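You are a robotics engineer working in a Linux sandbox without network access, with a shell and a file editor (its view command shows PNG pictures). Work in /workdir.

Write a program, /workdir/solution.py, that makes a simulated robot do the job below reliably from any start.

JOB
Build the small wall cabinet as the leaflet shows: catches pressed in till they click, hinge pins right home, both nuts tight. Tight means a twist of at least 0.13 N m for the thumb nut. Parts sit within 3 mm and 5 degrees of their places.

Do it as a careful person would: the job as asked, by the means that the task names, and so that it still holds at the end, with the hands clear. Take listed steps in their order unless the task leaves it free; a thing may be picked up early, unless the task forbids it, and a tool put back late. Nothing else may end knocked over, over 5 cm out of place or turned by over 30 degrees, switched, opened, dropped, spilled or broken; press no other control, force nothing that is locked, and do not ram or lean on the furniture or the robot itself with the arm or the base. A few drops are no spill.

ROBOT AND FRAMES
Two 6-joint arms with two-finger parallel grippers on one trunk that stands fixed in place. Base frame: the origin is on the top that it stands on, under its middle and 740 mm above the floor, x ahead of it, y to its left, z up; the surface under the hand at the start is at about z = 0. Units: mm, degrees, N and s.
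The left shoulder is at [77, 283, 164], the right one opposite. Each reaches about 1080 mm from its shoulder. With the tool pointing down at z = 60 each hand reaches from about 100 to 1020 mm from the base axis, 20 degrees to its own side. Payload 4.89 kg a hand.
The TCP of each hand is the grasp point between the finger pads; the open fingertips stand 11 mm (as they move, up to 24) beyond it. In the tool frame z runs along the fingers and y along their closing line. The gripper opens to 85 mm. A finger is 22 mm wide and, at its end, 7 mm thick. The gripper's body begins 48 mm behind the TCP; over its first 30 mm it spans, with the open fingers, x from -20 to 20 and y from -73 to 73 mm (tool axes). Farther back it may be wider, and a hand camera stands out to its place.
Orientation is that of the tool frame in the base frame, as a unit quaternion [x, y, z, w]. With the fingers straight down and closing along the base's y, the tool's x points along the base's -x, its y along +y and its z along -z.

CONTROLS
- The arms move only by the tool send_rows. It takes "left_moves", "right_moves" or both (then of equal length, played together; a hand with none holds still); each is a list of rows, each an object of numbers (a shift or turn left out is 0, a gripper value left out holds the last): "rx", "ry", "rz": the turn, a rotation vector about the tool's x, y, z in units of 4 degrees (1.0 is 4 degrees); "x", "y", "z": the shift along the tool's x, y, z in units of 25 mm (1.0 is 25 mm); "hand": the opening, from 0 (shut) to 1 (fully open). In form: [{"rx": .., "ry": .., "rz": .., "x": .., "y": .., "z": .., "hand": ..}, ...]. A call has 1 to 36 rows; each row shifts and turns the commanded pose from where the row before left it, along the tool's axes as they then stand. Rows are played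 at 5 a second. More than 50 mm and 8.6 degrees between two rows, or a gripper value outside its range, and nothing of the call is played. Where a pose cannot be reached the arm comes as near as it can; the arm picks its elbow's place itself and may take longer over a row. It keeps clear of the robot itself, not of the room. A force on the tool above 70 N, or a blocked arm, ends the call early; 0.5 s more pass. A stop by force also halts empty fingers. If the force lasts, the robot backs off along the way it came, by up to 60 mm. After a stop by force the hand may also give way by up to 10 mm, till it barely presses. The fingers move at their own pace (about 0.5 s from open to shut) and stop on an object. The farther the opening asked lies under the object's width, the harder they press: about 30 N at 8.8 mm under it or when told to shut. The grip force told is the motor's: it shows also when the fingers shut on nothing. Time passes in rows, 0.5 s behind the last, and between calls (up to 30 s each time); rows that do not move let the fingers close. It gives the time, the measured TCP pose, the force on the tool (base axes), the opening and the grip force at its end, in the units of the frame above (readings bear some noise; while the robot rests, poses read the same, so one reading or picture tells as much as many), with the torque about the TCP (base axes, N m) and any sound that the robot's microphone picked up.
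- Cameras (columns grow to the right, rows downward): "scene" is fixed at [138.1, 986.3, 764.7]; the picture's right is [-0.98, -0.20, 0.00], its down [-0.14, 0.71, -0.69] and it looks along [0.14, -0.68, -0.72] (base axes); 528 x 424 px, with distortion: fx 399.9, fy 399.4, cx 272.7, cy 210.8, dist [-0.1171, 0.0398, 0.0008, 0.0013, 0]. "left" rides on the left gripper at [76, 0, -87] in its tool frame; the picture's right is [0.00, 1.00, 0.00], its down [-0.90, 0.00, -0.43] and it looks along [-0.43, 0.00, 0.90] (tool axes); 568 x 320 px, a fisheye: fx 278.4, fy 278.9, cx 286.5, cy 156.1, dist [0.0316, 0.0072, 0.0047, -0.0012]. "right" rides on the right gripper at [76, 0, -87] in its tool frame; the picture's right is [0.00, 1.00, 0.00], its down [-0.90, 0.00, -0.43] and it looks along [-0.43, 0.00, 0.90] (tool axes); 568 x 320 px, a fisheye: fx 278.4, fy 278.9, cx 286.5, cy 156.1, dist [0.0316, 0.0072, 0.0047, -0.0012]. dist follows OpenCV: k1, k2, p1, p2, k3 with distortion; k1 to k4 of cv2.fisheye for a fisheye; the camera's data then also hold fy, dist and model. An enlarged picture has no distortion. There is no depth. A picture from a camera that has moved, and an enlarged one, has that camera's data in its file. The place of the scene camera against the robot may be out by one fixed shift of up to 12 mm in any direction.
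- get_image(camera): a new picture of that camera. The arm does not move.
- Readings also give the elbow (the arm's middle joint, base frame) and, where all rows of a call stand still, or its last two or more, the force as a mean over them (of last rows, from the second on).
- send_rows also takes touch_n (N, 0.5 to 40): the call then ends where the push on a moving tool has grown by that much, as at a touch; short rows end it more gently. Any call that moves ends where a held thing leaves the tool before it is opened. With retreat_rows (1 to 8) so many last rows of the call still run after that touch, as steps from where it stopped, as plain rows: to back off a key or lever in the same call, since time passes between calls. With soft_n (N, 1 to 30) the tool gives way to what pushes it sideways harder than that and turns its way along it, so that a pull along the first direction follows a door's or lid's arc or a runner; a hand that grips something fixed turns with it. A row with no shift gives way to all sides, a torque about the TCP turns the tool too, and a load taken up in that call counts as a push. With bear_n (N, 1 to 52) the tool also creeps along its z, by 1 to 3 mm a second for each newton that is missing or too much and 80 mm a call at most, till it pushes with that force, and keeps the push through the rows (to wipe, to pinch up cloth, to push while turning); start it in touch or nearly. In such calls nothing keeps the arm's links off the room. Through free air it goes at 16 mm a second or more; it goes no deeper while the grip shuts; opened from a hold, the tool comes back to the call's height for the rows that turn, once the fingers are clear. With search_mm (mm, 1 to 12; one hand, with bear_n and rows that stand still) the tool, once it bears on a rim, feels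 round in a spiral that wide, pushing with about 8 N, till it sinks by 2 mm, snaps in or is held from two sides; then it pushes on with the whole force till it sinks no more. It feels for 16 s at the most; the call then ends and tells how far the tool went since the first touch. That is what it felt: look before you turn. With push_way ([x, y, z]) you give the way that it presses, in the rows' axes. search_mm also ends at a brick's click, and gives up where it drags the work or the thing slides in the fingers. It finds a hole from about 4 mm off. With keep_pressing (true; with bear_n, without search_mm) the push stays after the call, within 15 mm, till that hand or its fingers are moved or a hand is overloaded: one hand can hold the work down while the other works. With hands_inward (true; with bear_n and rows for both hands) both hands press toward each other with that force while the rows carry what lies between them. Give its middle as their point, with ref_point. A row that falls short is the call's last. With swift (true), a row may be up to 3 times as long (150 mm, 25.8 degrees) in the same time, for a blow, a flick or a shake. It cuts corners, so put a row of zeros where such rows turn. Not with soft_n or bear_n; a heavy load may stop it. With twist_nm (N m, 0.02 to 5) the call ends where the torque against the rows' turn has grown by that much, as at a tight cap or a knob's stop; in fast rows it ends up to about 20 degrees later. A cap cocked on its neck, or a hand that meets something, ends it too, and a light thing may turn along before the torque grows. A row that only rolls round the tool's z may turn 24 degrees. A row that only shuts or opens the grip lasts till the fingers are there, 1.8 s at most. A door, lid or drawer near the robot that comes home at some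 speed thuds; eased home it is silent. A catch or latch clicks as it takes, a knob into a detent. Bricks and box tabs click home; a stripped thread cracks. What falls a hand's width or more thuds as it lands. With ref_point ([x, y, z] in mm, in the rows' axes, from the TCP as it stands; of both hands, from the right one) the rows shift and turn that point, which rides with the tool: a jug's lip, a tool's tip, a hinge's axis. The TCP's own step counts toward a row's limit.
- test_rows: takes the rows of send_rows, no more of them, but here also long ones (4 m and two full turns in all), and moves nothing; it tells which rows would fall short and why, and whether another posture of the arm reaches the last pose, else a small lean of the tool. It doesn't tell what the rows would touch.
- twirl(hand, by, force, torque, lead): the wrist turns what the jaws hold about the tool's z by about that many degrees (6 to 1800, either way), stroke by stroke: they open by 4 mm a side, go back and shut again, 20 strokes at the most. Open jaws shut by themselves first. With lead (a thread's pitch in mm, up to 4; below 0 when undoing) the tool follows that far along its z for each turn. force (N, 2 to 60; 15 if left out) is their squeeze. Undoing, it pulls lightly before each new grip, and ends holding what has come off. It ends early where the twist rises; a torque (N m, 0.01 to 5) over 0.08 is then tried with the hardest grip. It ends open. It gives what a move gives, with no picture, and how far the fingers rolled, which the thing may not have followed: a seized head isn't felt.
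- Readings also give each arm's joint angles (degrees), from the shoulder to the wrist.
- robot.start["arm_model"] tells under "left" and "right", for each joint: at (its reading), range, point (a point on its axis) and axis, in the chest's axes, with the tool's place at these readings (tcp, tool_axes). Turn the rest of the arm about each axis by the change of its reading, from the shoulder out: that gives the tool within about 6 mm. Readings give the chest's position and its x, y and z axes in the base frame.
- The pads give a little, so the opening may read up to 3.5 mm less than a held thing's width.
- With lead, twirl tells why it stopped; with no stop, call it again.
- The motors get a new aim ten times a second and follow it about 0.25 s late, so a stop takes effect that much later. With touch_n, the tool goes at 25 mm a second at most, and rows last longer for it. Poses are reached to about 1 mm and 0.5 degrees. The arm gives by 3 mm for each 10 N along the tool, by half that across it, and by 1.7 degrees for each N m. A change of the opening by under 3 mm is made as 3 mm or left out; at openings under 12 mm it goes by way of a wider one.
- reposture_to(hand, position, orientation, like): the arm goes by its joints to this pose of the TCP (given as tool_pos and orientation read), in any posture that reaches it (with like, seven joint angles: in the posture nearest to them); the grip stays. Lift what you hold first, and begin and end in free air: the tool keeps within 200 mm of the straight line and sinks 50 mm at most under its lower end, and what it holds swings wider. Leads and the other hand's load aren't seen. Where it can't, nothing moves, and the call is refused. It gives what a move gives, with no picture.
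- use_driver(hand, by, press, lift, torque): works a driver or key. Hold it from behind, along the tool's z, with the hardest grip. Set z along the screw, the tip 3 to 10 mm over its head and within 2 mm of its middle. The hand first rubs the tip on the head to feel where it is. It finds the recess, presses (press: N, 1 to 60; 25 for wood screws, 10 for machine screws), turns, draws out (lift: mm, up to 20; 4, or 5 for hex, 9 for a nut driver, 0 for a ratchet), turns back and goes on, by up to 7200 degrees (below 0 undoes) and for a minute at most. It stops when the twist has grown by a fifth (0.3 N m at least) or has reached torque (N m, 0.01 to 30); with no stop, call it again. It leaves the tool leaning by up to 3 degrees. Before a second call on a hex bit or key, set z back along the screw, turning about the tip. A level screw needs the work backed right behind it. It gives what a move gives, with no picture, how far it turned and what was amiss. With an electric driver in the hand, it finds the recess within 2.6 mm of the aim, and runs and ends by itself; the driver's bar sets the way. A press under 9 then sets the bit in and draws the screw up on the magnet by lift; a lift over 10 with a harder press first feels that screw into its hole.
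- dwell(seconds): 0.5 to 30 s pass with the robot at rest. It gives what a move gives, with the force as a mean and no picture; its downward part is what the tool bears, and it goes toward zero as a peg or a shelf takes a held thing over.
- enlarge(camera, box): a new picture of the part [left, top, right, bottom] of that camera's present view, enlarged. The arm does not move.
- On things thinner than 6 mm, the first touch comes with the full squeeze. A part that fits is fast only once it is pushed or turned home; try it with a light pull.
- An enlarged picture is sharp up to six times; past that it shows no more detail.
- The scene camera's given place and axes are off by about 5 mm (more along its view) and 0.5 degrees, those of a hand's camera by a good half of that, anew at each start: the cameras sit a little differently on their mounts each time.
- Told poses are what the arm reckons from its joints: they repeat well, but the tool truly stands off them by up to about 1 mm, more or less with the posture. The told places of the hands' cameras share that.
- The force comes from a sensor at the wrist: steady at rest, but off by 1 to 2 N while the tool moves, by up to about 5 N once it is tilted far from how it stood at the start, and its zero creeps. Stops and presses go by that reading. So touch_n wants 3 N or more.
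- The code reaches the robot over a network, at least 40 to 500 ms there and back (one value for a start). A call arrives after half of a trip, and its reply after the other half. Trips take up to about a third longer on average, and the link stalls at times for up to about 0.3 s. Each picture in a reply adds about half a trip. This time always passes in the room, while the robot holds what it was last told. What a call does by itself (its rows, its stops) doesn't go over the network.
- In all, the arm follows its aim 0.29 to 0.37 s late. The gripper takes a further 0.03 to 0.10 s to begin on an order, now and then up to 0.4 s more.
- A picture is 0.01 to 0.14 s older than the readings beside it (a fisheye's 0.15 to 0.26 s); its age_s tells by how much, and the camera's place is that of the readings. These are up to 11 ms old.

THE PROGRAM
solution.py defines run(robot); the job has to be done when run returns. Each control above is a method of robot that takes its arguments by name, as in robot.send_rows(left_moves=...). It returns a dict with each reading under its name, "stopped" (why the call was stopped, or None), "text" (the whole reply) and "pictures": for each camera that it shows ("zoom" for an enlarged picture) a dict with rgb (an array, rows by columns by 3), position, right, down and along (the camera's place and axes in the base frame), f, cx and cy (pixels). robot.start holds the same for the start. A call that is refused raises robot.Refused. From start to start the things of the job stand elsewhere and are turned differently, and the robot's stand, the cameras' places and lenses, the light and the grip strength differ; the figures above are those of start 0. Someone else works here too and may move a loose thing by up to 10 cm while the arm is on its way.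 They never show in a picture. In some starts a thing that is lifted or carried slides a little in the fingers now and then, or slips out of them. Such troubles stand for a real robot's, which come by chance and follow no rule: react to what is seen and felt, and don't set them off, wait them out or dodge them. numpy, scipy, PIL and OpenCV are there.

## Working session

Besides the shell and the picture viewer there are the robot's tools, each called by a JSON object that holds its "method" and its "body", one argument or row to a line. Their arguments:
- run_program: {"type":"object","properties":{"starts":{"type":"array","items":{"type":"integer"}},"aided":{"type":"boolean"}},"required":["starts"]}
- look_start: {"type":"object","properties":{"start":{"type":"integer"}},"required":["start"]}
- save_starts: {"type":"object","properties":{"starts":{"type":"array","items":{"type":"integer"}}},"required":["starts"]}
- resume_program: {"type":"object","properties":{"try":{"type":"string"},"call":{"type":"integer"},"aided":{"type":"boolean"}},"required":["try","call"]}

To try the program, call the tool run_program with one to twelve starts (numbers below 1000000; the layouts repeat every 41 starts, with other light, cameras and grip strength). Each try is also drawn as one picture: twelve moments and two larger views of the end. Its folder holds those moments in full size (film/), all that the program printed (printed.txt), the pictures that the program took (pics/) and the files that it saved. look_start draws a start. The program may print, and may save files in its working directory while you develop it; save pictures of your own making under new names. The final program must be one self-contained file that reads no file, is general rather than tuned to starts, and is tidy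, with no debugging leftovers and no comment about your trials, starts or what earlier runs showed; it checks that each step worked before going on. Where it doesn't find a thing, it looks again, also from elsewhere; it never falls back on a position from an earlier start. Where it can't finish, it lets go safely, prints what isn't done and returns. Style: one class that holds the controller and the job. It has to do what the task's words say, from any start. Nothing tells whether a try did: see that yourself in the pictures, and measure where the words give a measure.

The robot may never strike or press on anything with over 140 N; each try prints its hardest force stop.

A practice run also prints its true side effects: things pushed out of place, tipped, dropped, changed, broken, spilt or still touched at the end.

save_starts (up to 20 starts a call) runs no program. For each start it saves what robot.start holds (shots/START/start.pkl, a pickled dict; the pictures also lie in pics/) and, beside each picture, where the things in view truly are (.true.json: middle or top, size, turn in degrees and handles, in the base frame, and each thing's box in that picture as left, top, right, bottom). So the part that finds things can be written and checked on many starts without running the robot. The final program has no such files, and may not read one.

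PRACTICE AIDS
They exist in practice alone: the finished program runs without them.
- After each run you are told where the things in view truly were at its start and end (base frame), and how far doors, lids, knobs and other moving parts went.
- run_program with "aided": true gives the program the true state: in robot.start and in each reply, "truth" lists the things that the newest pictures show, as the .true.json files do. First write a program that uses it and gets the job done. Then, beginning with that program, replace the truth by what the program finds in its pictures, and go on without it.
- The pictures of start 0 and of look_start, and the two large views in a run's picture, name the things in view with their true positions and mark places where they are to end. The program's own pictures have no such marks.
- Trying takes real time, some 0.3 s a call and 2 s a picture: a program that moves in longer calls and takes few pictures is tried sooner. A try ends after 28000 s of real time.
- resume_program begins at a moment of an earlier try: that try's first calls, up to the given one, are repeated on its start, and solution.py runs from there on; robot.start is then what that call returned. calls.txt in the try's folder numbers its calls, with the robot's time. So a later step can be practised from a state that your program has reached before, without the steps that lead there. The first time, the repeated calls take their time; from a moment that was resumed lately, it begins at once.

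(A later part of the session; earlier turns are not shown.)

```bash
cd /workdir && cat src/10_head.py src/15_shapes.py
```

```text
"""Builds the small wall cabinet with two arms and their hand cameras.

Lengths are in mm, angles in degrees. Poses are 4 x 4 matrices in the base frame.
"""
from contextlib import contextmanager, suppress
from functools import lru_cache
from itertools import islice, product
from types import SimpleNamespace

import cv2
import numpy as np
from scipy.ndimage import gaussian_filter1d
from scipy.spatial.distance import cdist
from scipy.spatial.transform import Rotation

HANDS = ("left", "right")
SIDE = {"left": 1, "right": -1}
OTHER = {"left": "right", "right": "left"}
UP = np.array([0.0, 0.0, 1.0])

# The cabinet in its own frame: x along its length, hinges towards -y, z from the table.
RIM, FLOOR = 85.0, 6.0
GROOVES = (-46.0, 46.0)
NOTCHES = (-108.0, -13.0, 79.0)
NOTCH_FLOOR = 70.0
BLOCKS = ((113.0, 88.0), (-75.0, 88.0))
BLOCK_TOP = 70.5
HINGE_Y, HINGE_Z = -117.0, 85.5
# The door in its own frame: the cabinet's axes, z from its underside.
DOOR_THICK, STUD_TOP = 12.0, 48.0
STUDS = ((-48.0, 90.0), (48.0, 90.0))


# ---------------------------------------------------------------------- poses

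def shift(x=0.0, y=0.0, z=0.0):
    T = np.eye(4)
    T[:3, 3] = x, y, z
    return T


def spin(vector):
    """The turn by a rotation vector in degrees."""
    T = np.eye(4)
    T[:3, :3] = Rotation.from_rotvec(vector, degrees=True).as_matrix()
    return T


def frame(point, yaw=0.0):
    return shift(*point) @ spin(UP * yaw)


def inv(T):
    out = np.eye(4)
    out[:3, :3] = T[:3, :3].T
    out[:3, 3] = -T[:3, :3].T @ T[:3, 3]
    return out


def at(T, points):
    return np.asarray(points, float) @ T[:3, :3].T + T[:3, 3]


def yaw_of(T):
    return np.degrees(np.arctan2(T[1, 0], T[0, 0]))


def turn_between(A, B):
    """The rotation vector from A to B, in A's axes."""
    return Rotation.from_matrix(A[:3, :3].T @ B[:3, :3]).as_rotvec(degrees=True)


def wrap(angle):
    return (angle + 180.0) % 360.0 - 180.0


def norm(v):
    return np.linalg.norm(v, axis=-1)


def unit(v):
    return v / np.maximum(norm(v), 1e-9)[..., None]


def score_of(entry):
    return entry[0]


def share_of(fit):
    return fit[1]


def beads(a, b, radius, count):
    """Balls (x, y, z, radius) in a row."""
    return np.c_[np.linspace(a, b, count), np.full(count, float(radius))]


def balls_at(T, balls):
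    return np.c_[at(T, balls[:, :3]), balls[:, 3]]


def fingertip(width):
    """How far the fingertips stand beyond the TCP at an opening."""
    return np.sqrt(57.06 ** 2 - (width / 2 - 5.0) ** 2) - 32.85


DOWN = spin((0, 180, 0))
LIE = spin((0, 90, 0))
# A hand's camera in its tool frame.
MOUNT = shift(76, 0, -87) @ spin((0, -25.5, 0)) @ spin((0, 0, 90))
# The robot's mast between the arms, and the ledge on its foot that hides what lies under it.
MAST = np.vstack([beads((-3, 0, -20), (-3, 0, 63), 50, 4), beads((8, 0, 30), (-204, 0, 800), 24, 36)])
LEDGE = np.vstack([beads((0, y, 100), (63, y, 100), 10, 7) for y in (-16, 0, 16)])
# How much wider than a part the fingers open to take it.
SLACK = 11.0
PARKING = (75.0, 120.0, 160.0)
IN_REACH = "every row is in reach"
SLOWLY = {"step": 20, "turn": 3, "rest": 5}
# Where the hands look from: first round, and for what is still missing then.
VIEWS = ((("left", (450, 600, 400), 0), ("left", (430, 230, 400), 0), ("left", (330, 520, 380), -80),
          ("left", (260, 170, 380), -100), ("right", (400, -170, 400), 0), ("right", (400, -560, 380), 0),
          ("right", (300, -380, 380), 60), ("right", (240, -20, 380), 100)),
         (("right", (170, 30, 260), 100), ("right", (200, 290, 260), 80), ("right", (290, -560, 260), 100),
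          ("left", (200, -290, 260), -80), ("left", (290, 560, 260), -100), ("left", (420, 800, 400), 0)))


# ---------------------------------------------------------------------- outlines
# An outline is an array of edge points: place, direction of the edge, direction to its brighter side.
# Each is given in the thing's own frame, for an eye at a place in that frame.

def line(a, b, bright, step=3.0):
    a, b = np.asarray(a, float), np.asarray(b, float)
    count = max(1, int(norm(b - a) / step))
    points = a + (b - a) * ((np.arange(count) + 0.5) / count)[:, None]
    return np.c_[points, np.tile(np.r_[unit(b - a), bright], (count, 1))]


def circle(centre, radius, bright, count=24):
    """A level circle that is brighter outside (1) or inside (-1)."""
    angles = np.linspace(0, 2 * np.pi, count, endpoint=False)
    out = np.c_[np.cos(angles), np.sin(angles), np.zeros(count)]
    return np.c_[np.asarray(centre, float) + radius * out, np.cross(UP, out), bright * out]


def oblong(x, y, z, step=3.0):
    """A bright level face with its corners at plus and minus x and y."""
    return np.vstack([line((-x + 1, s * y, z), (x - 1, s * y, z), (0, -s, 0), step) for s in (1, -1)]
                     + [line((s * x, -y + 1, z), (s * x, y - 1, z), (-s, 0, 0), min(step, y / 8)) for s in (1, -1)])


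def flanks(eye, radius, low, high, bright, step=1.5):
    """The two sides of a cylinder round the z axis, as seen from the eye."""
    towards = np.r_[eye[:2], 0] / max(norm(eye[:2]), radius * 1.01)
    cosine = radius / max(norm(eye[:2]), radius * 1.01)
    outs = [cosine * towards + s * np.sqrt(1 - cosine ** 2) * np.cross(UP, towards) for s in (1, -1)]
    return np.vstack([line(radius * out + low * UP, radius * out + high * UP, bright * out, step) for out in outs])


def end_arc(eye, radius, z, facing, bright, count=24):
    """The part of a cylinder's end (facing up: 1, down: -1) that borders on the background."""
    edges = circle((0, 0, z), radius, 1, count)
    side_seen = ((eye - edges[:, :3]) * edges[:, 6:]).sum(1) > 0
    edges[:, 6:] = bright * (edges[:, 6:] + facing * UP)
    return edges[side_seen != ((eye[2] - z) * facing > 0)]


def moved(T, edges):
    return np.c_[at(T, edges[:, :3]), edges[:, 3:6] @ T[:3, :3].T, edges[:, 6:] @ T[:3, :3].T]


def cabinet_outline(eye):
    edges = []
    for s in (1, -1):
        edges += [line((s * 150, -107, RIM), (s * 150, 107, RIM), (-s, 0, 0)),
                  line((-90, s * 110, RIM), (90, s * 110, RIM), (0, -s, 0)),
                  line((s * 138, -94, RIM), (s * 138, -6, RIM), (s, 0, 0)),
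                  line((s * 138, 94, RIM), (s * 138, 6, RIM), (s, 0, 0))]
        for a, b in ((-135, -115), (-101, -52), (-40, -20), (-6, 40), (52, 72), (86, 135)):
            edges.append(line((a, s * 98, RIM), (b, s * 98, RIM), (0, s, 0)))
        for k in (1, -1):
            for x in [x + k * 3.4 for x in GROOVES] + [x + k * 4.4 for x in NOTCHES]:
                edges.append(line((x, s * 99.5, RIM), (x, s * 101.5, RIM), (k, 0, 0), 1))
            edges.append(line((s * 139.5, k * 3.4, RIM), (s * 141.5, k * 3.4, RIM), (0, k, 0), 1))
    return np.vstack(edges)


def finger_outline(width):
    """The fingertips in the tool frame, as the hand's camera sees them against a bright ground."""
    tip, half, edges = fingertip(width) + 0.1, width / 2, []
    for s in (1, -1):
        edges += [line((8.5, s * (half + 1), tip), (8.5, s * (half + 5.5), tip), (0, 0, 1), 0.4),
                  line((10.7, s * (half + 6.6), tip - 6), (10.7, s * (half + 6.6), tip - 14), (0, s, 0), 0.7),
                  line((6, s * half, tip), (-6, s * half, tip), (0, -s, 0), 1.0)]
    return np.vstack(edges)


def lying(outline):
    """The outline of a round part, with its z axis laid along x."""
    return placed_at(LIE, outline)


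def door_outline(eye):
    return oblong(150, 110, DOOR_THICK, 4.0)


def panelled_outline(eye):
    return np.vstack([door_outline(eye), oblong(110, 70, DOOR_THICK, 4.0) * (1, 1, 1, 1, 1, 1, -1, -1, -1)])


def face_outline(eye):
    """The same without the edges that a glimpse of the door's narrow side blurs."""
    edges = panelled_outline(eye)
    outside = ((edges[:, :3] - eye) * edges[:, 6:]).sum(1) / max(eye[2] - DOOR_THICK, 1)
    panel = (np.abs(edges[:, :2]) < (120, 80)).all(1)
    return edges[panel | (outside < -0.01) | (outside > 0.25)]


def placed_at(T, outline):
    """An outline that stands at T in another frame."""
    return lambda eye: moved(T, outline(at(inv(T), eye)))


def knuckle_outline(spans, z):
    """Bright hinge knuckles that reach over these spans of x, on either side."""
    return lambda eye: np.vstack([moved(shift(s * (a + b) / 2, HINGE_Y, z), oblong((b - a) / 2, 4, 4, 1.0))
                                  for a, b in spans for s in (1, -1)])


def corner_outline(side):
    """The door's edges at a hinge, from the hinge's middle."""
    beside = [line((s * 13, 7, 11.5), (s * 25, 7, 11.5), (0, 1, 0), 0.6) for s in (1, -1)]
    return np.vstack([*beside, line((side * 26, 9, 11.5), (side * 26, 90, 11.5), (-side, 0, 0), 1.5)])


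def barrel_outline(eye):
    """The gleam on the cabinet's two knuckles of a hinge."""
    return np.vstack([moved(shift(s * 19, 0, 5.5), oblong(7, 3, 0, 1.0)) for s in (1, -1)])


def barrel_ends(eye):
    ends = lying(lambda eye: np.vstack([end_arc(eye, 6.4, s * 26, s, -1, 90) for s in (1, -1)]))(eye)
    return ends[(np.abs(ends[:, 1]) < 3) & (ends[:, 2] > 0)]


def leaflet_outline(eye):
    return np.vstack([line((0, -207, 0), (0, 207, 0), (1, 0, 0), 6.0),
                      *(line((2, s * 210, 0), (40, s * 210, 0), (0, -s, 0), 2.0) for s in (1, -1))])


def shelf_outline(eye):
    edges = oblong(102, 3, 36)
    return np.vstack([edges[np.abs(edges[:, 0]) > 5], slot_outline(eye)[::2]])


def slot_outline(eye):
    return np.vstack([line((s * 3.45, -2, 36), (s * 3.45, 2, 36), (s, 0, 0), 0.4) for s in (1, -1)])


def divider_outline(eye):
    return oblong(142, 3, 29)


def board_outline(length, height, slots, depth):
    """A whole board from any side; its slots reach over a span of z."""
    def outline(eye):
        face = 3 * np.sign(eye[1])
        edges = [line((x + s * 3.4, face, depth[0]), (x + s * 3.4, face, depth[1]), (s, 0, 0), 2.0)
                 for x in slots for s in (1, -1)]
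        for a, b in product((1, -1), (1, -1)):
            if (eye[1] * a > 3) != (eye[2] * b > height):
                edges.append(line((-length, 3 * a, height * b), (length, 3 * a, height * b), (0, -a, -b), 4.0))
            if (eye[1] * a > 3) != (eye[0] * b > length):
                edges.append(line((length * b, 3 * a, -height), (length * b, 3 * a, height), (-b, -a, 0), 2.5))
        return np.vstack(edges)
    return outline


def roller_outline(radius, low, high):
    """A shiny round part on its side: it gleams along its top and darkens from there to either side."""
    def outline(eye):
        top = unit(unit(eye * (0, 1, 1)) + UP)
        across = np.cross((1, 0, 0), top)

        def skin(x, angle):
            return (x, 0, 0) + radius * (np.cos(angle) * top + np.sin(angle) * across)

        edges = [line(skin(low + 1, a), skin(high - 1, a), -np.sign(a) * across, 1.5) for a in (-0.9, -0.55, 0.55, 0.9)]
        edges += [line(skin(x, a), skin(x, a + 0.1), (-x, 0, 0)) for a in np.arange(-6, 6) / 10 for x in (low, high)]
        return np.vstack(edges)
    return outline


def bar_outline(eye):
    return np.vstack([oblong(80, 8, 4), circle((48, 0, 4), 3.7, 1, 12), circle((-48, 0, 4), 3.7, 1, 12)])


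def rail_outline(eye):
    return np.vstack([flanks(eye, 4, -101, 101, -1, 3.0), *(end_arc(eye, 4, s * 102.5, s, -1, 32) for s in (1, -1))])


def pin_outline(eye):
    """Its tip is towards z."""
    shoulder = end_arc(eye, 6, -15.5, 1, -1, 36)
    return np.vstack([flanks(eye, 6, -32.8, -16.5, -1), flanks(eye, 2.5, -12, 29, -1),
                      end_arc(eye, 5.4, -34.65, -1, -1), end_arc(eye, 1, 35.5, 1, -1, 16),
                      shoulder[np.abs(np.cross(unit(eye * (1, 1, 0)), shoulder[:, :3])[:, 2]) > 3]])


def catch_outline(eye):
    """Its magnet is towards z."""
    return np.vstack([flanks(eye, 7, -2, 9, 1, 0.8), flanks(eye, 4, -9.3, -5, 1, 0.8),
                      end_arc(eye, 3.3, -10.5, -1, 1, 16), end_arc(eye, 7, 9.5, 1, 1, 32)])


def upturned_catch_outline(eye):
    return np.vstack([flanks(eye, 7, -9, 1, 1), end_arc(eye, 7, 1.5, 1, 1, 32), end_arc(eye, 7, -9.5, -1, 1, 32)])


def magnet_outline(eye):
    return circle((0, 0, 10.5), 5.0, -1, 36)


def stud_outline(eye):
    return flanks(eye, 2.9, DOOR_THICK + 4, STUD_TOP - 2, 1, 1.0)


def gripped_spacer(eye):
    return np.vstack([circle((0, 0, 10), 7, 0, 32), circle((0, 0, 10), 3.3, 0, 20), end_arc(eye, 6.95, -10, -1, 0, 48)])


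def gripped_nut(eye):
    return end_arc(eye, 9.8, -8.5, -1, 0, 64)


def gripped_catch(eye):
    return circle((0, 0, 9.5), 7, 0, 48)


def spacer_outline(eye):
    return np.vstack([circle((0, 0, 10), 7, -1, 32), circle((0, 0, 10), 3.3, 1, 20)])


def nut_outline(eye):
    return circle((0, 0, 6.5), 8.8, -1, 36)


def upturned_nut_outline(eye):
    return np.vstack([circle((0, 0, 8.5), 9.7, -1, 36), circle((0, 0, 8.5), 3, 1, 18)])


# ---------------------------------------------------------------------- shades and colours

def lightness(rgb):
    return rgb.mean(-1)


def greenness(rgb):
    return rgb @ np.float32([-0.5, 2, -1])


def redness(rgb):
    return 200 * (rgb[..., 0] - rgb[..., 1]) / (rgb[..., 0] + rgb[..., 1] + 20)


def yellowness(rgb):
    return rgb[..., 0] - rgb[..., 2]


def goldness(rgb):
    return 200 * yellowness(rgb) / (rgb[..., 0] + rgb[..., 2] + 30)


def is_gold(colours):
    body = np.mean(colours([(x, y, 4) for x in range(-32, -17, 2) for y in (-3.5, -2, 0, 2, 3.5)]), 0)
    grounds = [np.median(colours([(x, y, -14) for x in range(-10, 20, 5)]), 0) for y in (-15, 15)]
    return body[2] < 0.55 * body[0] and all(yellowness(body) > yellowness(ground) + 35 for ground in grounds) \
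        and any(ground[2] > 0.6 * ground[0] for ground in grounds)


def is_magnet(colours):
    disc, rim = (np.median(lightness(colours(circle((0, 0, 10), r, 1)[:, :3]))) for r in (2.5, 6.7))
    around = np.median(lightness(colours(circle((0, 0, 0), 15, 1)[:, :3])))
    return disc > 1.7 * rim and rim < 1.15 * around


def is_black(colours):
    body = np.median(colours(circle((-3, 0, 3), 3, 1)[:, :3]), 0)
    ground = colours(circle((0, 0, -6), 17, 1)[:, :3])
    return body.max() < 125 and np.mean(greenness(ground) > 1.3 * greenness(body) + 2) > 0.7


def is_black_on_top(colours):
    return is_black(lambda points: colours(points + (3, 0, 2)))


def is_domed(colours):
    middle, edge = (np.median(lightness(colours(circle((0, 0, 8), r, 1)[:, :3]))) for r in (1.5, 5.2))
    return middle > 0.7 * edge


# ---------------------------------------------------------------------- the kinds of things

def box(half, centre=(0, 0, 0), turn=(0, 0, 0)):
    return shift(*centre) @ spin(turn), np.array(half, float)


def from_above(tips, width, x=0.0, lean=0.0):
    """A grasp: the tool in the part's frame, shut to `width` along y with the middle of its tips at (x, 0, tips)."""
    return shift(x, 0, tips) @ spin((0, lean, 0)) @ DOWN @ shift(z=-fingertip(width)), width


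def leaning(bottom, width, x=0.0, leans=(12, -12, 24, -24, 36, -36, 50, -50, 62, -62), beyond=7.0):
    """Grasps with a leaning tool, the lower corner of its tips just above the part's bottom."""
    return [from_above(bottom + 1 + 11 * abs(np.sin(a)), width, x - beyond * np.cos(a) * np.sign(a), np.degrees(a))
            for a in np.radians(leans)]


def sidelong(bottom, width):
    """Leaning grasps for a standing part; the last ones barely reach over it, for where there is little room."""
    return leaning(bottom, width) + leaning(bottom, width, leans=(24, -24, 36, -36, 50, -50), beyond=-1.0)


def turned(grasps, turns, x=0.0):
    """The grasps, turned about the vertical and shifted along x."""
    return [(shift(x) @ S @ T, width) for T, width in grasps for S in turns]


def any_way(bottom, widths):
    """Grasps for a round part on its side, for each yaw of the fingers and the width that it has that way."""
    return [grasp for yaw, width, x in widths for grasp in turned(
        [from_above(bottom + 1.2, width)] + leaning(bottom, width), [spin(UP * yaw) @ S for S in HALF_TURN], x)]


def kind(outline, shade, heights, boxes, turn=180, step=2.5, scale=2.0, least=0.6, looks=None, count=1, pitch=0.0,
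         grasps=(), makeshift=(), alike=(np.eye(4),), rolls=(np.eye(4),), fine=None, gripped=None, before=None,
         slants=(0,)):
    """A kind of thing, or one lie of a part.

    outline, shade, looks: its edges, the shade that shows them, and a check of its colours.
    fine, gripped: the edges that measure it from close by, and in the fingers.
    heights, pitch, slants: at what heights it rests, and how it may be tilted.
    turn, step, scale, least: over what turns and how finely it is sought, and the least score that counts.
    grasps, makeshift: grasps that can fit it, and those that only serve to move it.
    alike, rolls: turns that leave it the same, about its z and about its length.
    before: the lie from which it is turned into this one.
    """
    return SimpleNamespace(**locals())


HALF_TURN = [spin(UP * yaw) for yaw in (0, 180)]
ROUND = [spin(UP * yaw) for yaw in range(0, 360, 15)]
ROLLS = [spin((roll, 0, 0)) for roll in (0, 18, -18, 33, -33)]


def fallen_board(length, height, slots, depth, count):
    return kind(board_outline(length, height, slots, depth), yellowness, (20.0,), [box((length, 3, height))],
                scale=3.0, least=0.45, count=count, alike=HALF_TURN,
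                slants=[s * slant for slant in (22, 38, 54, 72, 90, 105) for s in (1, -1)],
                grasps=[from_above(height - deep, 6.0, x) for deep in (20, 9) for x in (0, 35, -35, 75, -75)])


KINDS = {
    "cabinet": kind(
        cabinet_outline, lightness, (0.0,),
        [box((150, 110, 3), (0, 0, 3))] + [box((11, 10, 6), (x, y, BLOCK_TOP - 6)) for x, y in BLOCKS]
        + [part for s in (1, -1) for part in (box((6, 110, RIM / 2), (s * 144, 0, RIM / 2)),
                                              box((150, 6, RIM / 2), (0, s * 104, RIM / 2)),
                                              box((26, 6.5, 6.5), (s * 124, HINGE_Y, HINGE_Z)))],
        step=2.0, scale=3.0, least=0.58),
    "door": kind(
        door_outline, lightness, (30.0,),
        [box((150, 110, 3), (0, 0, 3))] + [box((3, 3, 18), (x, y, 30)) for x, y in STUDS]
        + [part for s in (1, -1) for part in (box((150, 20, 6), (0, s * 90, 6)), box((20, 70, 6), (s * 130, 0, 6)),
                                              box((11, 6.5, 6.5), (s * 124, HINGE_Y, 0.5)))],
        scale=3.5, least=0.55, fine=face_outline,
        grasps=[grasp for x, y in STUDS for grasp in turned(
            [from_above(14.0, 6.0)], [frame((x, y, 0), np.degrees(np.arctan2(-x, y))) @ S for S in HALF_TURN])]),
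    "leaflet": kind(
        leaflet_outline, lightness, (0.0,),
        [box((15, 212, 150), (81, 0, 127), (0, 27, 0)), box((60, 212, 60), (130, 0, 60))],
        turn=0, scale=3.5, least=0.35),
    "rack": kind(
        None, None, (0.0,),
        [box((80, 123, 3), (0, 0, 3)), box((5, 123, 11), (62, 0, 11)), box((5, 123, 11), (-62, 0, 11))]),
    "strip": kind(
        None, None, (0.0,),
        [box((200, 20, 5), (0, 0, 5))] + [box(half, (s * x, 0, 10 + half[2])) for s in (1, -1)
                                          for x, half in ((55, (3, 3, 6)), (143, (3, 8, 7)), (189, (4, 9, 4)))]),
    "shelf": kind(
        shelf_outline, lightness, (42.0,), [box((102, 3, 36))],
        count=2, grasps=[from_above(14.0, 6.0)], alike=HALF_TURN, before="fallen shelf"),
    "fallen shelf": fallen_board(102, 36, (0,), (-5, 35), 2),
    "divider": kind(
        divider_outline, lightness, (35.0,), [box((142, 3, 29))],
        step=2.0, grasps=[from_above(7.0, 6.0)], alike=HALF_TURN, before="fallen divider"),
    "fallen divider": fallen_board(142, 29, GROOVES, (-28, 0), 1),
    "rail": kind(
        lying(rail_outline), redness, (22.0, 4.0), [box((102.5, 4, 4))], step=3.0, count=3, alike=HALF_TURN,
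        grasps=[from_above(tips, 8.0, x) for x in (0, 30, -30) for tips in (-6.5, -3.0)],
        makeshift=[grasp for x in (0, 40, -40, 90, -90) for grasp in turned([from_above(-3.0, 8.0)], ROLLS, x)]),
    "bar": kind(
        bar_outline, lightness, (4.0, 22.0), [box((80, 8, 4))],
        step=3.0, least=0.68, pitch=3.0, gripped=bar_outline, alike=HALF_TURN,
        grasps=[from_above(-2.8, 16.0, x) for x in (0, 25, -25, 68, -68)],
        makeshift=[grasp for x in (0, 68, -68) for grasp in leaning(-4, 16.0, x)]),
    "pin": kind(
        lying(pin_outline), goldness, (24.0, 4.8), [box((9.6, 6, 6), (-25.1, 0, 0)), box((25, 2.5, 2.5), (10, 0, 0))],
        turn=360, step=7.5, scale=1.5, looks=is_gold, count=2, rolls=ROLLS,
        grasps=turned([from_above(-4.0, 12.0)], HALF_TURN[1:], -29.0),
        makeshift=turned([from_above(-5.0, 12.0)] + leaning(-6, 12.0), HALF_TURN, -25.5)
        + turned([from_above(-3.0, 5.0)], [R @ S for R in ROLLS for S in HALF_TURN], -1.0)
        + turned([from_above(-3.0, 70.0)], [R @ spin(UP * yaw) for R in ROLLS for yaw in (90, -90)], 0.4)),
    "lying catch": kind(
        lying(catch_outline), greenness, (7.0,), [box((10.5, 7, 7))],
        turn=360, step=20.0, scale=1.2, least=0.5, looks=is_black, count=2, before="upturned catch",
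        grasps=leaning(-7, 14.0, 3.5, (50,)),
        makeshift=any_way(-7, ((0, 14, 3.5), (90, 21, 0), (25, 19, 3.5), (-25, 19, 3.5), (70, 23, 0), (110, 23, 0)))),
    "upturned catch": kind(
        upturned_catch_outline, greenness, (10.5,), [box((7, 7, 10.5))],
        turn=0, scale=1.0, least=0.5, looks=is_black_on_top, count=2, alike=ROUND,
        grasps=leaning(-10.5, 14.0, 1.4, (50,)), makeshift=[from_above(-8.0, 14.0)] + leaning(-10.5, 14.0)),
    "standing catch": kind(
        magnet_outline, lightness, (12.5, 10.5), [box((7, 7, 10.5))],
        turn=0, scale=1.0, least=0.78, looks=is_magnet, count=2, alike=ROUND, gripped=gripped_catch,
        grasps=[from_above(-0.5, 14.0, -3.0)], makeshift=leaning(-5, 14.0), before="lying catch"),
    "spacer": kind(
        spacer_outline, lightness, (10.0, 20.0), [box((7, 7, 10))],
        turn=0, scale=1.0, least=0.68, count=2, alike=ROUND, gripped=gripped_spacer, before="lying spacer",
        grasps=[from_above(-4.0, 14.0)], makeshift=sidelong(-9, 14.0)),
    "lying spacer": kind(
        roller_outline(7, -10, 10), lightness, (7.0, 17.0), [box((10, 7, 7))],
        step=12.0, scale=1.0, count=2, alike=HALF_TURN,
        grasps=leaning(-7, 14.0, 3.5, (50,)), makeshift=any_way(-7, ((0, 14, 0), (90, 20, 0)))),
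    "nut": kind(
        nut_outline, lightness, (8.5, 18.5), [box((9, 9, 8.5))],
        turn=0, scale=1.0, least=0.68, looks=is_domed, count=2, alike=ROUND, gripped=gripped_nut, before="lying nut",
        grasps=[from_above(-5.0, 20.0)], makeshift=sidelong(-8.5, 20.0)),
    "lying nut": kind(
        roller_outline(9.8, -8.5, 7.5), lightness, (9.7, 19.7), [box((8.5, 9.7, 9.7))],
        turn=360, step=12.0, scale=1.0, count=2, before="upturned nut",
        grasps=leaning(-9.7, 20.0, 4.1, (50,)), makeshift=any_way(-9.7, ((0, 20, 0), (90, 17, 0)))),
    "upturned nut": kind(
        upturned_nut_outline, lightness, (8.5, 18.5), [box((9, 9, 8.5))],
        turn=0, scale=1.0, least=0.68, count=2, alike=ROUND,
        grasps=leaning(-8.5, 20.0, 2.9, (50,)), makeshift=[from_above(-5.0, 20.0)] + leaning(-8.5, 20.0)),
}
BOARDS = ("shelf", "divider")
LARGE_PARTS = ("door", "shelf", "divider", "rail", "bar", "pin")
SMALL_PARTS = ("spacer", "nut", "standing catch", "lying catch")
PARTS = LARGE_PARTS + SMALL_PARTS


def part_of(name):
    return name.split()[-1]


def lies_of(name):
    """The kinds that are the same part in its different lies."""
    return [other for other in KINDS if part_of(other) == part_of(name)]


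def lies_before(name):
    """The kinds that have to be turned over to become this one."""
    before = KINDS[name].before
    return [before, *lies_before(before)] if before else []


@lru_cache(None)
def filling(name):
    """Balls that fill a kind of thing."""
    balls = []
    for centre, half in KINDS[name].boxes:
        radius = min(max(half.min(), 5.0), 10.0)
        steps = [np.linspace(-1, 1, int(np.ceil(h / radius))) * (h - radius) if h > radius + 1 else [0] for h in half]
        points = at(centre, np.reshape(np.meshgrid(*steps), (3, -1)).T)
        balls.append(np.c_[points, np.full(len(points), radius)])
    return np.vstack(balls)


def corners(name, margin=0.0):
    signs = np.reshape(np.meshgrid(*[(-1, 1)] * 3), (3, -1)).T
    return np.vstack([at(centre, signs * (half + (margin, margin, 0))) for centre, half in KINDS[name].boxes])


def is_small(name):
    return np.ptp(corners(name), axis=0).max() < 100


def across(board):
    """Grasps from straight above, across the width of a fallen board and well off its middle."""
    level = spin((np.degrees(np.arctan2(-board.pose[2, 1], board.pose[2, 2])), 0, 0))
    length, half, depth = at(inv(level), corners(board.name)).max(0)
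    return [(level @ shift(s * x) @ S @ from_above(tips - depth, 2 * half)[0], 2 * half)
            for x in sorted(np.arange(length - 8, 20, -13), key=lambda x: abs(x - 85)) for s in (1, -1)
            for tips in (-4.0, 1.0) for S in HALF_TURN]
```

```bash
cd /workdir && cat src/20_motion.py src/30_vision.py src/35_fit.py
```

```text
class CabinetBuilder:
    """The controller of both arms, and the job."""

    def __init__(self, robot):
        self.robot = robot
        self.state = robot.start
        self.mount = {hand: MOUNT for hand in HANDS}
        self.held = {hand: None for hand in HANDS}
        self.things = []
        self.cabinet = None
        self.bare_places = np.zeros((0, 3))
        self.clutter = np.array([[0.0, 0.0, -1000.0, 0.0]])
        self.mistaken = []    # where things seemed to be, but were not
        self.hindered = []    # poses in which a hand could not work
        self.lost = {}        # where parts were last known to be
        self.slots = {}       # where the boards stood in their rack
        self.surveys = 0
        self.calibrated = set()
        arms = np.vstack([self.arm_balls(hand, self.pose(hand)) for hand in HANDS])
        self.wall = max((arms[:, 0] + arms[:, 3]).max() + 14, 700)
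        pictures, model = robot.start["pictures"], robot.start["arm_model"]
        self.lens = {hand: pictures[hand] for hand in HANDS}
        told = [np.array(model[hand]["tool_axes"]).T @ MOUNT[:3, :3] for hand in HANDS]
        seen = [self.camera_axes(pictures[hand]) for hand in HANDS]
        self.axes_fix = Rotation.from_matrix([a @ b.T for a, b in zip(told, seen)]).mean().as_matrix()

    # ------------------------------------------------------------------ readings

    def call(self, name, **arguments):
        reply = getattr(self.robot, name)(**arguments)
        if "clock" in reply:
            self.state = reply
        return reply

    def pose(self, hand):
        T = shift(*self.state[hand + "_tool_pos"])
        T[:3, :3] = Rotation.from_quat(self.state[hand + "_orientation"]).as_matrix()
        return T

    def width(self, hand):
        return self.state[hand + "_gripper_width"]

    def force(self, hand):
        return np.array(self.state[hand + "_contact_force"])

    def torque(self, hand):
        return np.array(self.state[hand + "_ft_torque"])

    # ------------------------------------------------------------------ reach and clearance

    @staticmethod
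    def joints(hand, T):
        """The joint angles and the links (as balls) of an arm with its tool at T; None out of reach."""
        mirror = np.array([1.0, SIDE[hand], 1.0])
        tool_x, tool_z = T[:3, 0] * mirror, T[:3, 2] * mirror
        base = np.array([60.0, 420.0, 164.0])
        wrist3 = T[:3, 3] * mirror - 241.8 * tool_z
        out = wrist3 - base
        radius = np.hypot(out[0], out[1])
        if radius < 140:
            return None
        heading = np.arctan2(out[1], out[0]) + np.arcsin(134 / radius)
        ahead = np.array([np.cos(heading), np.sin(heading), 0.0])
        inward = np.array([ahead[1], -ahead[0], 0.0])
        in_plane = np.hypot(tool_z @ ahead, tool_z[2])
        axis = (tool_z @ ahead * UP - tool_z[2] * ahead) / max(in_plane, 1e-6)
        wrist2 = wrist3 - 100 * axis
        far, high = (wrist2 - base) @ ahead, wrist2[2] - base[2]
        cosine = (far ** 2 + high ** 2 - 425 ** 2 - 392 ** 2) / (2 * 425 * 392)
        if abs(cosine) > 1:
            return None
        bend = np.arccos(cosine)
        lean = np.arctan2(far, high) - np.arctan2(392 * np.sin(bend), 425 + 392 * cosine)
        q = np.degrees([-heading, lean, bend, lean + bend - np.arctan2(axis @ ahead, axis[2]) + np.pi / 2,
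                        np.arctan2(in_plane, tool_z @ inward),
                        np.arctan2(tool_x @ np.cross(tool_z, axis), -tool_x @ axis)])
        q[3] = (q[3] + 76) % 360 - 76
        if (q < (-168, -93, 8, -63, 12, -173)).any() or (q > (168, 110, 161, 270, 168, 173)).any():
            return None
        elbow = base + 425 * (np.sin(lean) * ahead + np.cos(lean) * UP)
        wrist1 = wrist2 - 127 * inward
        inner = np.vstack([beads(base - 140 * UP, base, 62, 5), beads(base + 35 * inward, base + 138 * inward, 60, 4),
                           beads(base + 138 * inward + (elbow - base) * 0.15, elbow + 138 * inward, 50, 10)])
        middle = np.vstack([beads(elbow + 138 * inward, elbow, 60, 3), beads(elbow, wrist1, 42, 9)])
        outer = np.vstack([beads(wrist1, wrist2, 42, 4), beads(wrist2, wrist3, 42, 3),
                           beads(wrist3 - 15 * tool_z, wrist3 + 100 * tool_z, 40, 4)])
        for balls in (inner, middle, outer):
            balls[:, :3] *= mirror
        return q, inner, middle, outer

    @staticmethod
    @lru_cache(64)
    def gripper_balls(width):
        """The gripper and its camera in the tool frame."""
        tip, half = fingertip(width), width / 2
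        balls = [[0, 0, -72, 26], [0, 0, -100, 37], [0, 0, -128, 38], [55, 0, -120, 20],
                 [81, 10, -98, 19], [81, -10, -98, 19]]
        for s in (1, -1):
            balls += [[x, s * (half + 3.3), tip - z, 3.4] for x in (-7.6, 0, 7.6) for z in (3.4, 10, 17)]
            balls += [[x, s * (half + 6), tip - 25, 7.5] for x in (-4, 4)]
            balls += [[x, s * (half + 12), tip - 40, 11] for x in (-4, 4)]
            balls += [[0, s * (half + 19), tip - 54, 14], [0, s * (0.5 * half + 36), -47, 14],
                      [0, s * (0.25 * half + 48), -65, 14], [0, s * 34, -75, 20]]
        return np.array(balls, float)

    def hand_balls(self, hand, T, width=None):
        """The gripper at T with what it holds."""
        balls, thing = self.gripper_balls(self.width(hand) if width is None else width), self.held[hand]
        if thing is not None:
            balls = np.vstack([balls, balls_at(thing.in_hand, filling(thing.name))])
        return balls_at(T, balls)

    def links(self, hand, T, margin):
        """The forearm and the wrist as balls, with a margin round them."""
        arm = self.joints(hand, T)
        return np.zeros((0, 4)) if arm is None else np.vstack(arm[2:]) + (0, 0, 0, margin)

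    def arm_balls(self, hand, T, width=None):
        return np.vstack([self.links(hand, T, 10), self.hand_balls(hand, T, width)])

    @staticmethod
    def gap(a, b):
        return (cdist(a[:, :3], b[:, :3]) - a[:, None, 3] - b[None, :, 3]).min()

    def envelope(self, hand, T, width=None):
        """The room that the robot keeps free round an arm: up to the elbow, the forearm, and from the wrist on."""
        arm = self.joints(hand, T)
        if arm is None:
            return None
        q, inner, middle, outer = arm
        inner[:, 3] += np.repeat((14, 34, 14, 7, 33), (1, 1, 3, 4, 10))
        middle[3:, 3] = outer[:4, 3] = 57
        half = (self.width(hand) if width is None else width) / 2
        sides = [(0, s * y, z, radius) for s in (1, -1) for y, z, radius in (
            (half + 7, 7, 16), (half + 9, -10, 16), (half + 12, -26, 16), (half / 4 + 45, -68, 24), (30, -80, 24))]
        gripper = np.vstack([sides, beads((0, 0, -93), (0, 0, -126), 53, 3)])
        return q, inner, middle, np.vstack([outer, balls_at(T, gripper), self.hand_balls(hand, T, width)])

    def robot_gap(self, hand, T, width=None, other=None):
        """The least distance of the hand at T from the robot itself, the other hand being at `other`."""
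        arm = self.envelope(hand, T, width)
        if arm is None:
            return -np.inf
        q, inner, middle, outer = arm
        moving = np.vstack([outer, middle, inner[-8:]])
        least = min(self.gap(outer, inner), 4 * (159 - q[2]), self.gap(moving, MAST))
        rest = self.envelope(OTHER[hand], self.pose(OTHER[hand]) if other is None else other)
        if rest is not None:
            least = min(least, self.gap(moving, rest[1]), self.gap(moving, np.vstack(rest[2:])) - 15)
        return least

    def distances(self, balls, ignore=()):
        """How far each ball is from the wall and the known things."""
        boxes = [(thing.pose @ centre, half) for thing in self.things for centre, half in KINDS[thing.name].boxes
                 if not any(thing is other for other in (*ignore, *self.held.values()))]
        least = self.wall - balls[:, 0]
        if boxes:
            centres, halves = (np.array(column) for column in zip(*boxes))
            outside = np.abs((balls[:, :3] - centres[:, None, :3, 3]) @ centres[:, :3, :3]) - halves[:, None]
            least = np.minimum(least, (norm(np.maximum(outside, 0)) + np.minimum(outside.max(2), 0)).min(0))
        return least - balls[:, 3]

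    def clearance(self, balls, ignore=()):
        return self.distances(balls, ignore).min()

    def room_gap(self, hand, T, width=None):
        """The least distance of the arm with its hand at T from the table and the known things."""
        balls = self.arm_balls(hand, T, width)
        return min(self.clearance(balls), (balls[:, 2] - balls[:, 3]).min())

    # ------------------------------------------------------------------ motion

    @staticmethod
    def rows_along(poses, step=48.0, turn=8.4):
        rows = []
        for A, B in zip(poses, poses[1:]):
            way, rotation = B[:3, 3] - A[:3, 3], turn_between(A, B)
            count = int(max(norm(way) / step, norm(rotation) / turn)) + 1
            for i in range(count):
                axes = (A @ spin(rotation * i / count))[:3, :3]
                values = np.r_[axes.T @ way / 25, rotation / 4] / count
                rows.append(dict(zip(("x", "y", "z", "rx", "ry", "rz"), values.tolist())))
        return rows

    def send(self, hand, rows, **options):
        """Plays rows, and gives the last reply."""
        for first in range(0, len(rows), 36):
            reply = self.call("send_rows", **{hand + "_moves": rows[first:first + 36]}, **options)
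            self.check_load(hand)
            if reply["stopped"] or "out of reach" in reply["text"]:
                break
        return reply

    def move(self, hand, *poses, step=48.0, turn=8.4, rest=0, opening=None, **options):
        """Goes through the poses in straight lines and stands still for `rest` rows."""
        rows = self.rows_along([self.pose(hand), *poses], step, turn) + [{} for _ in range(rest)]
        if opening is not None:
            rows[0]["hand"] = opening / 85
        return self.send(hand, rows, **options)

    def slide(self, hand, way, **options):
        """Shifts the tool by a vector in the base frame."""
        return self.move(hand, shift(*way) @ self.pose(hand), **options)

    def grip(self, hand, opening):
        return self.send(hand, [{"hand": opening / 85}])

    @staticmethod
    def arcs(hand, A, B):
        """The ways from A to B round the arm's base, for each way of turning the wrist."""
        base = np.array([60.0, 420.0 * SIDE[hand]])

        def coordinates(T):
            out = T[:2, 3] - base
            axis = np.cross(-UP, T[:3, 2])
            tilt = unit(axis) * np.degrees(np.arctan2(norm(axis), -T[2, 2]))
            return np.r_[np.arctan2(out[1], out[0]), norm(out), T[2, 3], yaw_of(spin(-tilt) @ T @ DOWN), tilt]

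        a, b = coordinates(A), coordinates(B)
        short = wrap(b[3] - a[3])
        for roll in (short, short - np.copysign(360, short)):
            change = b - a
            change[3] = roll
            length = np.hypot(change[0] * max(a[1], b[1]), norm(change[1:3]))
            count = int(max(length / 46, np.hypot(roll, norm(change[4:])) / 8.2)) + 1
            steps = [a + change * i / count for i in range(1, count + 1)]
            yield [shift(*base + c[1] * np.array([np.cos(c[0]), np.sin(c[0])]), c[2]) @ spin(c[4:])
                   @ spin(UP * c[3]) @ DOWN for c in steps]

    def way_is_clear(self, hand, poses, width, margin):
        last = self.joints(hand, self.pose(hand))
        for T in poses:
            arm = self.joints(hand, T)
            if arm is None or (last is not None and np.abs(arm[0] - last[0]).max() > 90):
                return False
            last = arm
        return all(self.robot_gap(hand, T, width) > margin and self.room_gap(hand, T, width) > 12 for T in poses)

    def raised(self, hand, T, height, width):
        """A pose, lifted towards a height as far as the arm reaches with ease and keeps clear of the robot."""
        for z in np.arange(height, T[2, 3], -25):
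            lifted = shift(z=z - T[2, 3]) @ T
            arm = self.joints(hand, lifted)
            if arm is not None and arm[0][2] > 18 and self.robot_gap(hand, lifted, width) > 0:
                return lifted
        return T

    def ways(self, hand, goal, width):
        """Ways to the goal that are clear of what is known: up, round the base and down. Low ones first."""
        start = self.pose(hand)
        base = np.array([60.0, 420.0 * SIDE[hand]])
        for margin, rise in product((14.0, -4.0), (0, 40, 90, 160, 240)):
            height = max(start[2, 3], goal[2, 3]) + rise
            A, B = (self.raised(hand, T, height, width) for T in (start, goal))
            easy = [shift(*unit(out) * (np.clip(norm(out), 430, 700) - norm(out)), height - T[2, 3]) @ T
                    for T, out in ((A, A[:2, 3] - base), (B, B[:2, 3] - base))]
            swing = np.diff([np.degrees(np.arctan2(*(T[:2, 3] - base)[::-1])) for T in (A, B)])[0]
            swung = frame((*base, 0), swing) @ shift(*-base)
            for stops in ([A, B], [A, *easy, B], [A, swung @ A, B], [A, inv(swung) @ B, B]):
                legs = [list(self.arcs(hand, P, Q)) for P, Q in zip(stops, stops[1:])]
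                for choice in (0, 1):
                    across = [T for i, leg in enumerate(legs) for T in leg[choice if i == len(legs) // 2 else 0]]
                    if self.way_is_clear(hand, across, width, margin):
                        up, down = int(A[2, 3] > start[2, 3] + 1), int(B[2, 3] > goal[2, 3] + 1)
                        yield [A] * up + across + [goal] * down

    def verdict(self, hand, poses):
        """What the robot says of a way through these poses."""
        rows = self.rows_along([self.pose(hand), *poses], 2000, 170)
        return self.call("test_rows", **{hand + "_moves": rows})["text"]

    def travel(self, hand, goal, then=(), opening=None, rest=3, step=48.0, turn=8.4):
        """Goes through free air to a pose from which the hand can go on to `then`. Gives what hinders, if anything."""
        width = self.width(hand) if opening is None else max(opening, self.width(hand))
        verdict = "the other arm or a thing"
        for way in islice(self.ways(hand, goal, width), 4):
            stops = [way[i] for i in np.unique(np.linspace(0, len(way) - 2, 27).astype(int))]
            verdict = self.verdict(hand, [*stops, goal, *then])
            if IN_REACH in verdict:
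                if self.move(hand, *way, step=step, turn=turn, rest=rest, opening=opening)["stopped"]:
                    raise RuntimeError("the hand met something on its way")
                return None if norm(self.pose(hand)[:3, 3] - goal[:3, 3]) < 12 else self.state["text"]
        return verdict

    def parked(self, hand, heading=75.0):
        """A pose out of the other hand's way, the arm pointing `heading` degrees to its own side."""
        side = SIDE[hand]
        return frame((60, 420 * side, 340), heading * side) @ shift(450, -134 * side, 0) @ DOWN

    def park(self, hand, heading=75.0, **options):
        goal = self.parked(hand, heading)
        return norm(self.pose(hand)[:3, 3] - goal[:3, 3]) < 20 or not self.travel(hand, goal, **{"rest": 0, **options})

    def parkings(self, hand, poses):
        """The headings at which the other arm had best park while the hand is at these poses."""
        rooms = {}
        for heading in PARKING:
            place = self.parked(OTHER[hand], heading)
            there = norm((place - self.pose(OTHER[hand]))[:3, 3]) < 20
            rooms[heading] = min(*(self.robot_gap(hand, T, other=place) for T in poses), 40) + there
        return [heading for heading in sorted(PARKING, key=lambda heading: -rooms[heading])[:2] if rooms[heading] > -15]

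    def go(self, hand, goal, then=(), **options):
        """Travels to a pose, the other arm making room first. False if it cannot be done."""
        for heading in self.parkings(hand, (goal, *then)):
            if not self.park(OTHER[hand], heading) and self.robot_gap(hand, goal) < 35 and self.park(hand, **options):
                self.park(OTHER[hand], heading)
            hindrance = self.travel(hand, goal, then, **options)
            if hindrance is None or "other arm" not in hindrance:
                return hindrance is None
        return False

    # ------------------------------------------------------------------ pictures

    @staticmethod
    def camera_axes(picture):
        return Rotation.from_matrix(np.array([picture["right"], picture["down"], picture["along"]]).T).as_matrix()

    def shoot(self, hand, points, near=False):
        """An enlarged picture from a hand at rest that just holds these points."""
        seen = at(inv(self.pose(hand) @ self.mount[hand]), points)
        seen = seen[:, :2] / np.maximum(seen[:, 2:], 0.4 * norm(seen)[:, None])
        low, high = seen.min(0), seen.max(0)
        middle, half = (low + high) / 2, max((high - low).max() / 2, 0.17)
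        ends = np.array([middle - (half, 0), middle + (half, 0)])
        lens = self.lens[hand]
        angle = np.arctan(norm(ends))
        angle = angle * (1 + np.polyval(np.r_[lens["dist"][::-1], 0], angle ** 2))
        pixels = (lens["cx"], lens["cy"]) + lens["f"] * angle[:, None] * unit(ends)
        rows, columns = lens["rgb"].shape[:2]
        row = int(np.clip(pixels[:, 1].mean(), 4, rows - 4))
        box = [int(np.clip(pixels[0, 0], 0, columns - 60)), row - 4, int(np.clip(pixels[1, 0], 60, columns)), row + 4]
        picture = self.call("enlarge", camera=hand, box=box)["pictures"]["zoom"]
        tool = self.pose(hand)
        tool[:3, :3] = self.axes_fix @ self.camera_axes(picture) @ MOUNT[:3, :3].T
        picture = {"rgb": picture["rgb"].astype(np.float32), "f": picture["f"], "hand": hand, "tool": tool,
                   "centre": np.array([picture["cx"], picture["cy"]]), "width": self.width(hand)}
        picture["free"] = self.free_view(picture, near)
        return picture

    @staticmethod
    def ring(centre, radius, count=16):
        angles = np.linspace(0, 2 * np.pi, count, endpoint=False)
        return np.asarray(centre, float) + radius * np.c_[np.cos(angles), np.sin(angles), np.zeros(count)]

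    def camera(self, picture):
        return picture["tool"] @ self.mount[picture["hand"]]

    @staticmethod
    def project(picture, points):
        """Pixels of points given in the camera's frame."""
        return picture["centre"] + picture["f"] * points[..., :2] / np.maximum(points[..., 2:], 1.0)

    def free_view(self, picture, near):
        """The mask of a picture's pixels that neither the robot nor its load hides; near things only the hands hide."""
        hand = picture["hand"]
        balls = [LEDGE]
        for h, T in ((hand, picture["tool"]), (OTHER[hand], self.pose(OTHER[hand]))):
            arm = self.joints(h, T)
            balls += [self.hand_balls(h, T) + (0, 0, 0, 2.0 if h in self.calibrated else 6.0)]
            balls += [links + (0, 0, 0, 14.0) for links in (arm or ())[1:2 if h == hand else 4] if not near]
        balls = np.vstack(balls)
        centres = at(inv(self.camera(picture)), balls[:, :3])
        mask = np.ones(picture["rgb"].shape[:2], np.uint8)
        for centre, radius in zip(centres, balls[:, 3]):
            if centre[2] > radius + 4:
                across = unit(np.cross(centre, (1.0, 0.0, 0.0)))
                rim = at(np.c_[across, np.cross(unit(centre), across), centre, centre], self.ring((0, 0, 0), radius))
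                cv2.fillConvexPoly(mask, self.project(picture, rim).clip(-4000, 4000).astype(np.int32), 0)
        mask[:4], mask[-4:], mask[:, :4], mask[:, -4:] = 0, 0, 0, 0
        return mask

    def in_sight(self, picture, points):
        """Which of the points (camera frame) the picture shows."""
        pixels = self.project(picture, points).clip(0, np.array(picture["free"].shape[::-1]) - 1).astype(int)
        return (points[..., 2] > 10) & (picture["free"][pixels[..., 1], pixels[..., 0]] > 0)

    def flatten(self, picture, image, centre, cells, scale):
        """An image of the picture as a map of the level plane round a centre, and where that map holds."""
        steps = np.arange(-cells, cells + 1) * scale
        points = np.asarray(centre, float) + np.dstack([*np.meshgrid(steps, steps), np.zeros((len(steps),) * 2)])
        points = at(inv(self.camera(picture)), points)
        blur = 0.4 * scale * picture["f"] / max(self.camera(picture)[2, 3] - centre[2], 50.0)
        pixels = self.project(picture, points).astype(np.float32)
        flat = cv2.remap(cv2.GaussianBlur(image, (0, 0), blur), pixels[..., 0], pixels[..., 1], cv2.INTER_LINEAR,
                         None, cv2.BORDER_REPLICATE)
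        return flat, self.in_sight(picture, points)

    @staticmethod
    def traced(edges, mapping):
        """Edges on a plane that `mapping` takes points to: places, directions and normals to the brighter side."""
        places = mapping(edges[:, :3])
        along = unit(mapping(edges[:, :3] + 0.1 * edges[:, 3:6]) - places)
        normals = along[:, ::-1] * (-1, 1)
        normals[((mapping(edges[:, :3] + 0.1 * edges[:, 6:]) - places) * normals).sum(1) < 0] *= -1
        return places, along, normals

    def scan(self, picture, shade, outline, pose, radius, turns, scale, count=1):
        """The best places (score, pose) of an outline, shifted up to a radius from a pose and turned about z."""
        eye = self.camera(picture)[:3, 3]
        level = at(pose, outline(at(inv(pose), eye))[:, :3])[:, 2].mean()
        centre = np.r_[pose[:2, 3], level]
        poses = [shift(*centre) @ spin(UP * turn) @ shift(*-centre) @ pose for turn in turns]

        def on_map(points):
            return (eye + (points - eye) * (level - eye[2]) / (points[:, 2:] - eye[2]) - centre)[:, :2] / scale

        traces = [self.traced(placed_at(T, outline)(eye), on_map) for T in poses]
        margin = int(max(np.abs(trace[0]).max() for trace in traces)) + 2
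        cells = margin + int(radius / scale)
        flat, seen = self.flatten(picture, shade(picture["rgb"]), centre, cells, scale)
        flat = cv2.GaussianBlur(flat, (0, 0), 0.7)
        slope = np.array(np.gradient(flat)[::-1])
        maps = np.float32(np.r_[slope / (np.hypot(*slope) + 0.03 * np.abs(flat) + 1.0), [np.ones_like(flat)]] * seen)
        scores = []
        for places, _, normals in traces:
            sums = []
            for layer, values in zip(maps, (*normals.T, 1.0)):
                template = np.zeros((2 * margin + 1,) * 2, np.float32)
                np.add.at(template, tuple(np.round(places[:, ::-1] + margin).astype(int).T), values)
                sums.append(cv2.matchTemplate(layer, template, cv2.TM_CCORR))
            scores.append((sums[0] + sums[1]) / (0.2 * len(places) + 0.8 * np.maximum(sums[2], 0.4 * len(places))))
        best, which = np.max(scores, 0), np.argmax(scores, 0)
        rows, columns = np.nonzero(best >= cv2.dilate(best, np.ones((2 * int(6 / scale) + 3,) * 2)))
        order = np.argsort(-best[rows, columns])[:count]
        return [(float(best[r, c]), shift(*(np.array([c, r]) - cells + margin) * scale) @ poses[which[r, c]])
                for r, c in zip(rows[order], columns[order])]

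    def support(self, picture, name, pose, blur=1.2):
        """How well a picture's edges follow the outline of a thing at a pose, up to 1."""
        sort = KINDS[name]
        if (sort.shade, blur) not in picture:
            image = cv2.GaussianBlur(sort.shade(picture["rgb"]), (0, 0), blur)
            slope = np.dstack(np.gradient(image)[::-1])
            picture[sort.shade, blur] = slope / (norm(slope) + (0.025 * np.abs(image) + 0.9) / blur)[..., None]
        T = inv(self.camera(picture)) @ pose
        edges = moved(T, sort.outline(inv(T)[:3, 3]))
        seen = edges[self.in_sight(picture, edges[:, :3])]
        pixels, _, normals = self.traced(seen, lambda points: self.project(picture, points))
        columns, rows = pixels.round().astype(int).T
        return (picture[sort.shade, blur][rows, columns] * normals).sum() / (
            0.2 * len(edges) + 0.8 * max(len(seen), 0.4 * len(edges)))

    def colours(self, picture, points):
        """The picture's colours at points of the base frame."""
        pixels = self.project(picture, at(inv(self.camera(picture)), points)).astype(np.float32)[None]
        return cv2.remap(picture["rgb"], pixels, None, cv2.INTER_LINEAR, None, cv2.BORDER_REPLICATE)[0]

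    def match(self, picture, shade, edges, reach):
        """For edges in the camera's frame: the nearest like edges in the picture, their normals and contrasts."""
        pixels, along, normals = self.traced(edges, lambda points: self.project(picture, points))
        steps = np.arange(-np.ceil(reach) - 3, np.ceil(reach) + 3.1, 0.5)
        profile = 0
        for offset in (-1.5, 0, 1.5):
            grid = ((pixels + offset * along)[:, None] + normals[:, None] * steps[:, None]).astype(np.float32)
            profile += cv2.remap(shade, grid[..., 0], grid[..., 1], cv2.INTER_LINEAR, None, cv2.BORDER_REPLICATE) / 3
        slope = 2 * gaussian_filter1d(profile, 1.6, axis=1, order=1)
        slope = np.where(edges[:, 6:].any(1)[:, None], slope, np.abs(slope))
        peaks = np.zeros(slope.shape, bool)
        peaks[:, 5:-5] = (slope[:, 5:-5] >= slope[:, 4:-6]) & (slope[:, 5:-5] > slope[:, 6:-4])
        merit = np.where(peaks, np.sqrt(np.maximum(slope, 0)) * np.exp(-0.5 * (steps / reach) ** 2), 0)
        best, rows = merit.argmax(1).clip(1, len(steps) - 2), np.arange(len(edges))
        a, b, c = (slope[rows, best + k] for k in (-1, 0, 1))
        offsets = steps[best] + (0.25 * (a - c) / np.minimum(a - 2 * b + c, -1e-6)).clip(-0.5, 0.5)
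        return pixels + normals * offsets[:, None], normals, np.where(merit[rows, best] > 0, b, 0)

    def fit(self, views, pose, spread, reaches=(4.0, 2.0, 1.0, 0.5), hidden=True):
        """Moves a pose till its outlines lie on the edges of the pictures.

        A view is (picture, shade, outline). `spread` tells how far the pose may be off along and round its
        own axes, `reaches` how far (mm) each round looks. Gives the pose and the share of edges found.
        """
        spread, values, share = np.asarray(spread, float), np.zeros(6), 0.0
        shades = [np.ascontiguousarray(shade(picture["rgb"]), np.float32) for picture, shade, _ in views]

        def placed(v):
            return pose @ shift(*v[:3] * spread[:3]) @ spin(v[3:] * spread[3:])

        for reach in reaches:
            pairs = []
            for (picture, _, outline), shade in zip(views, shades):
                to_camera = inv(self.camera(picture))
                T = to_camera @ placed(values)
                edges = outline(inv(T)[:3, 3])
                if hidden:
                    edges = edges[self.in_sight(picture, at(T, edges[:, :3]))]
                if len(edges) >= 4:
                    pixels = max(reach * picture["f"] / np.median(at(T, edges[:, :3])[:, 2]), 1.5)
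                    found = self.match(picture, shade, moved(T, edges), pixels)
                    pairs.append((picture, to_camera, edges[:, :3], *found, np.full(len(edges), pixels)))
            if not pairs:
                return pose, 0.0
            contrast, width = (np.concatenate([pair[i] for pair in pairs]) for i in (5, 6))
            trust = np.minimum(contrast / (0.5 * np.percentile(contrast, 70) + 1e-6), 1) * (contrast > 1.0)

            def misses(v):
                return np.concatenate([((self.project(picture, at(to_camera @ placed(v), points)) - aims) * normals)
                                       .sum(1) for picture, to_camera, points, aims, normals, _, _ in pairs])

            for softness in (1.0, 0.5, 0.3, 0.3):
                miss = misses(values)
                slopes = np.array([(misses(values + 1e-3 * e) - miss) / 1e-3 for e in np.eye(6)])
                weight = trust / (1 + (miss / (softness * width)) ** 2) ** 2 / np.maximum(width / 3, 1) ** 2
                values -= np.linalg.solve(slopes * weight @ slopes.T + np.eye(6), slopes @ (weight * miss) + values)
            share = np.mean((np.abs(misses(values)) < np.maximum(0.6 * width, 1.0)) & (contrast > 1.5))
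        return placed(values), share
```

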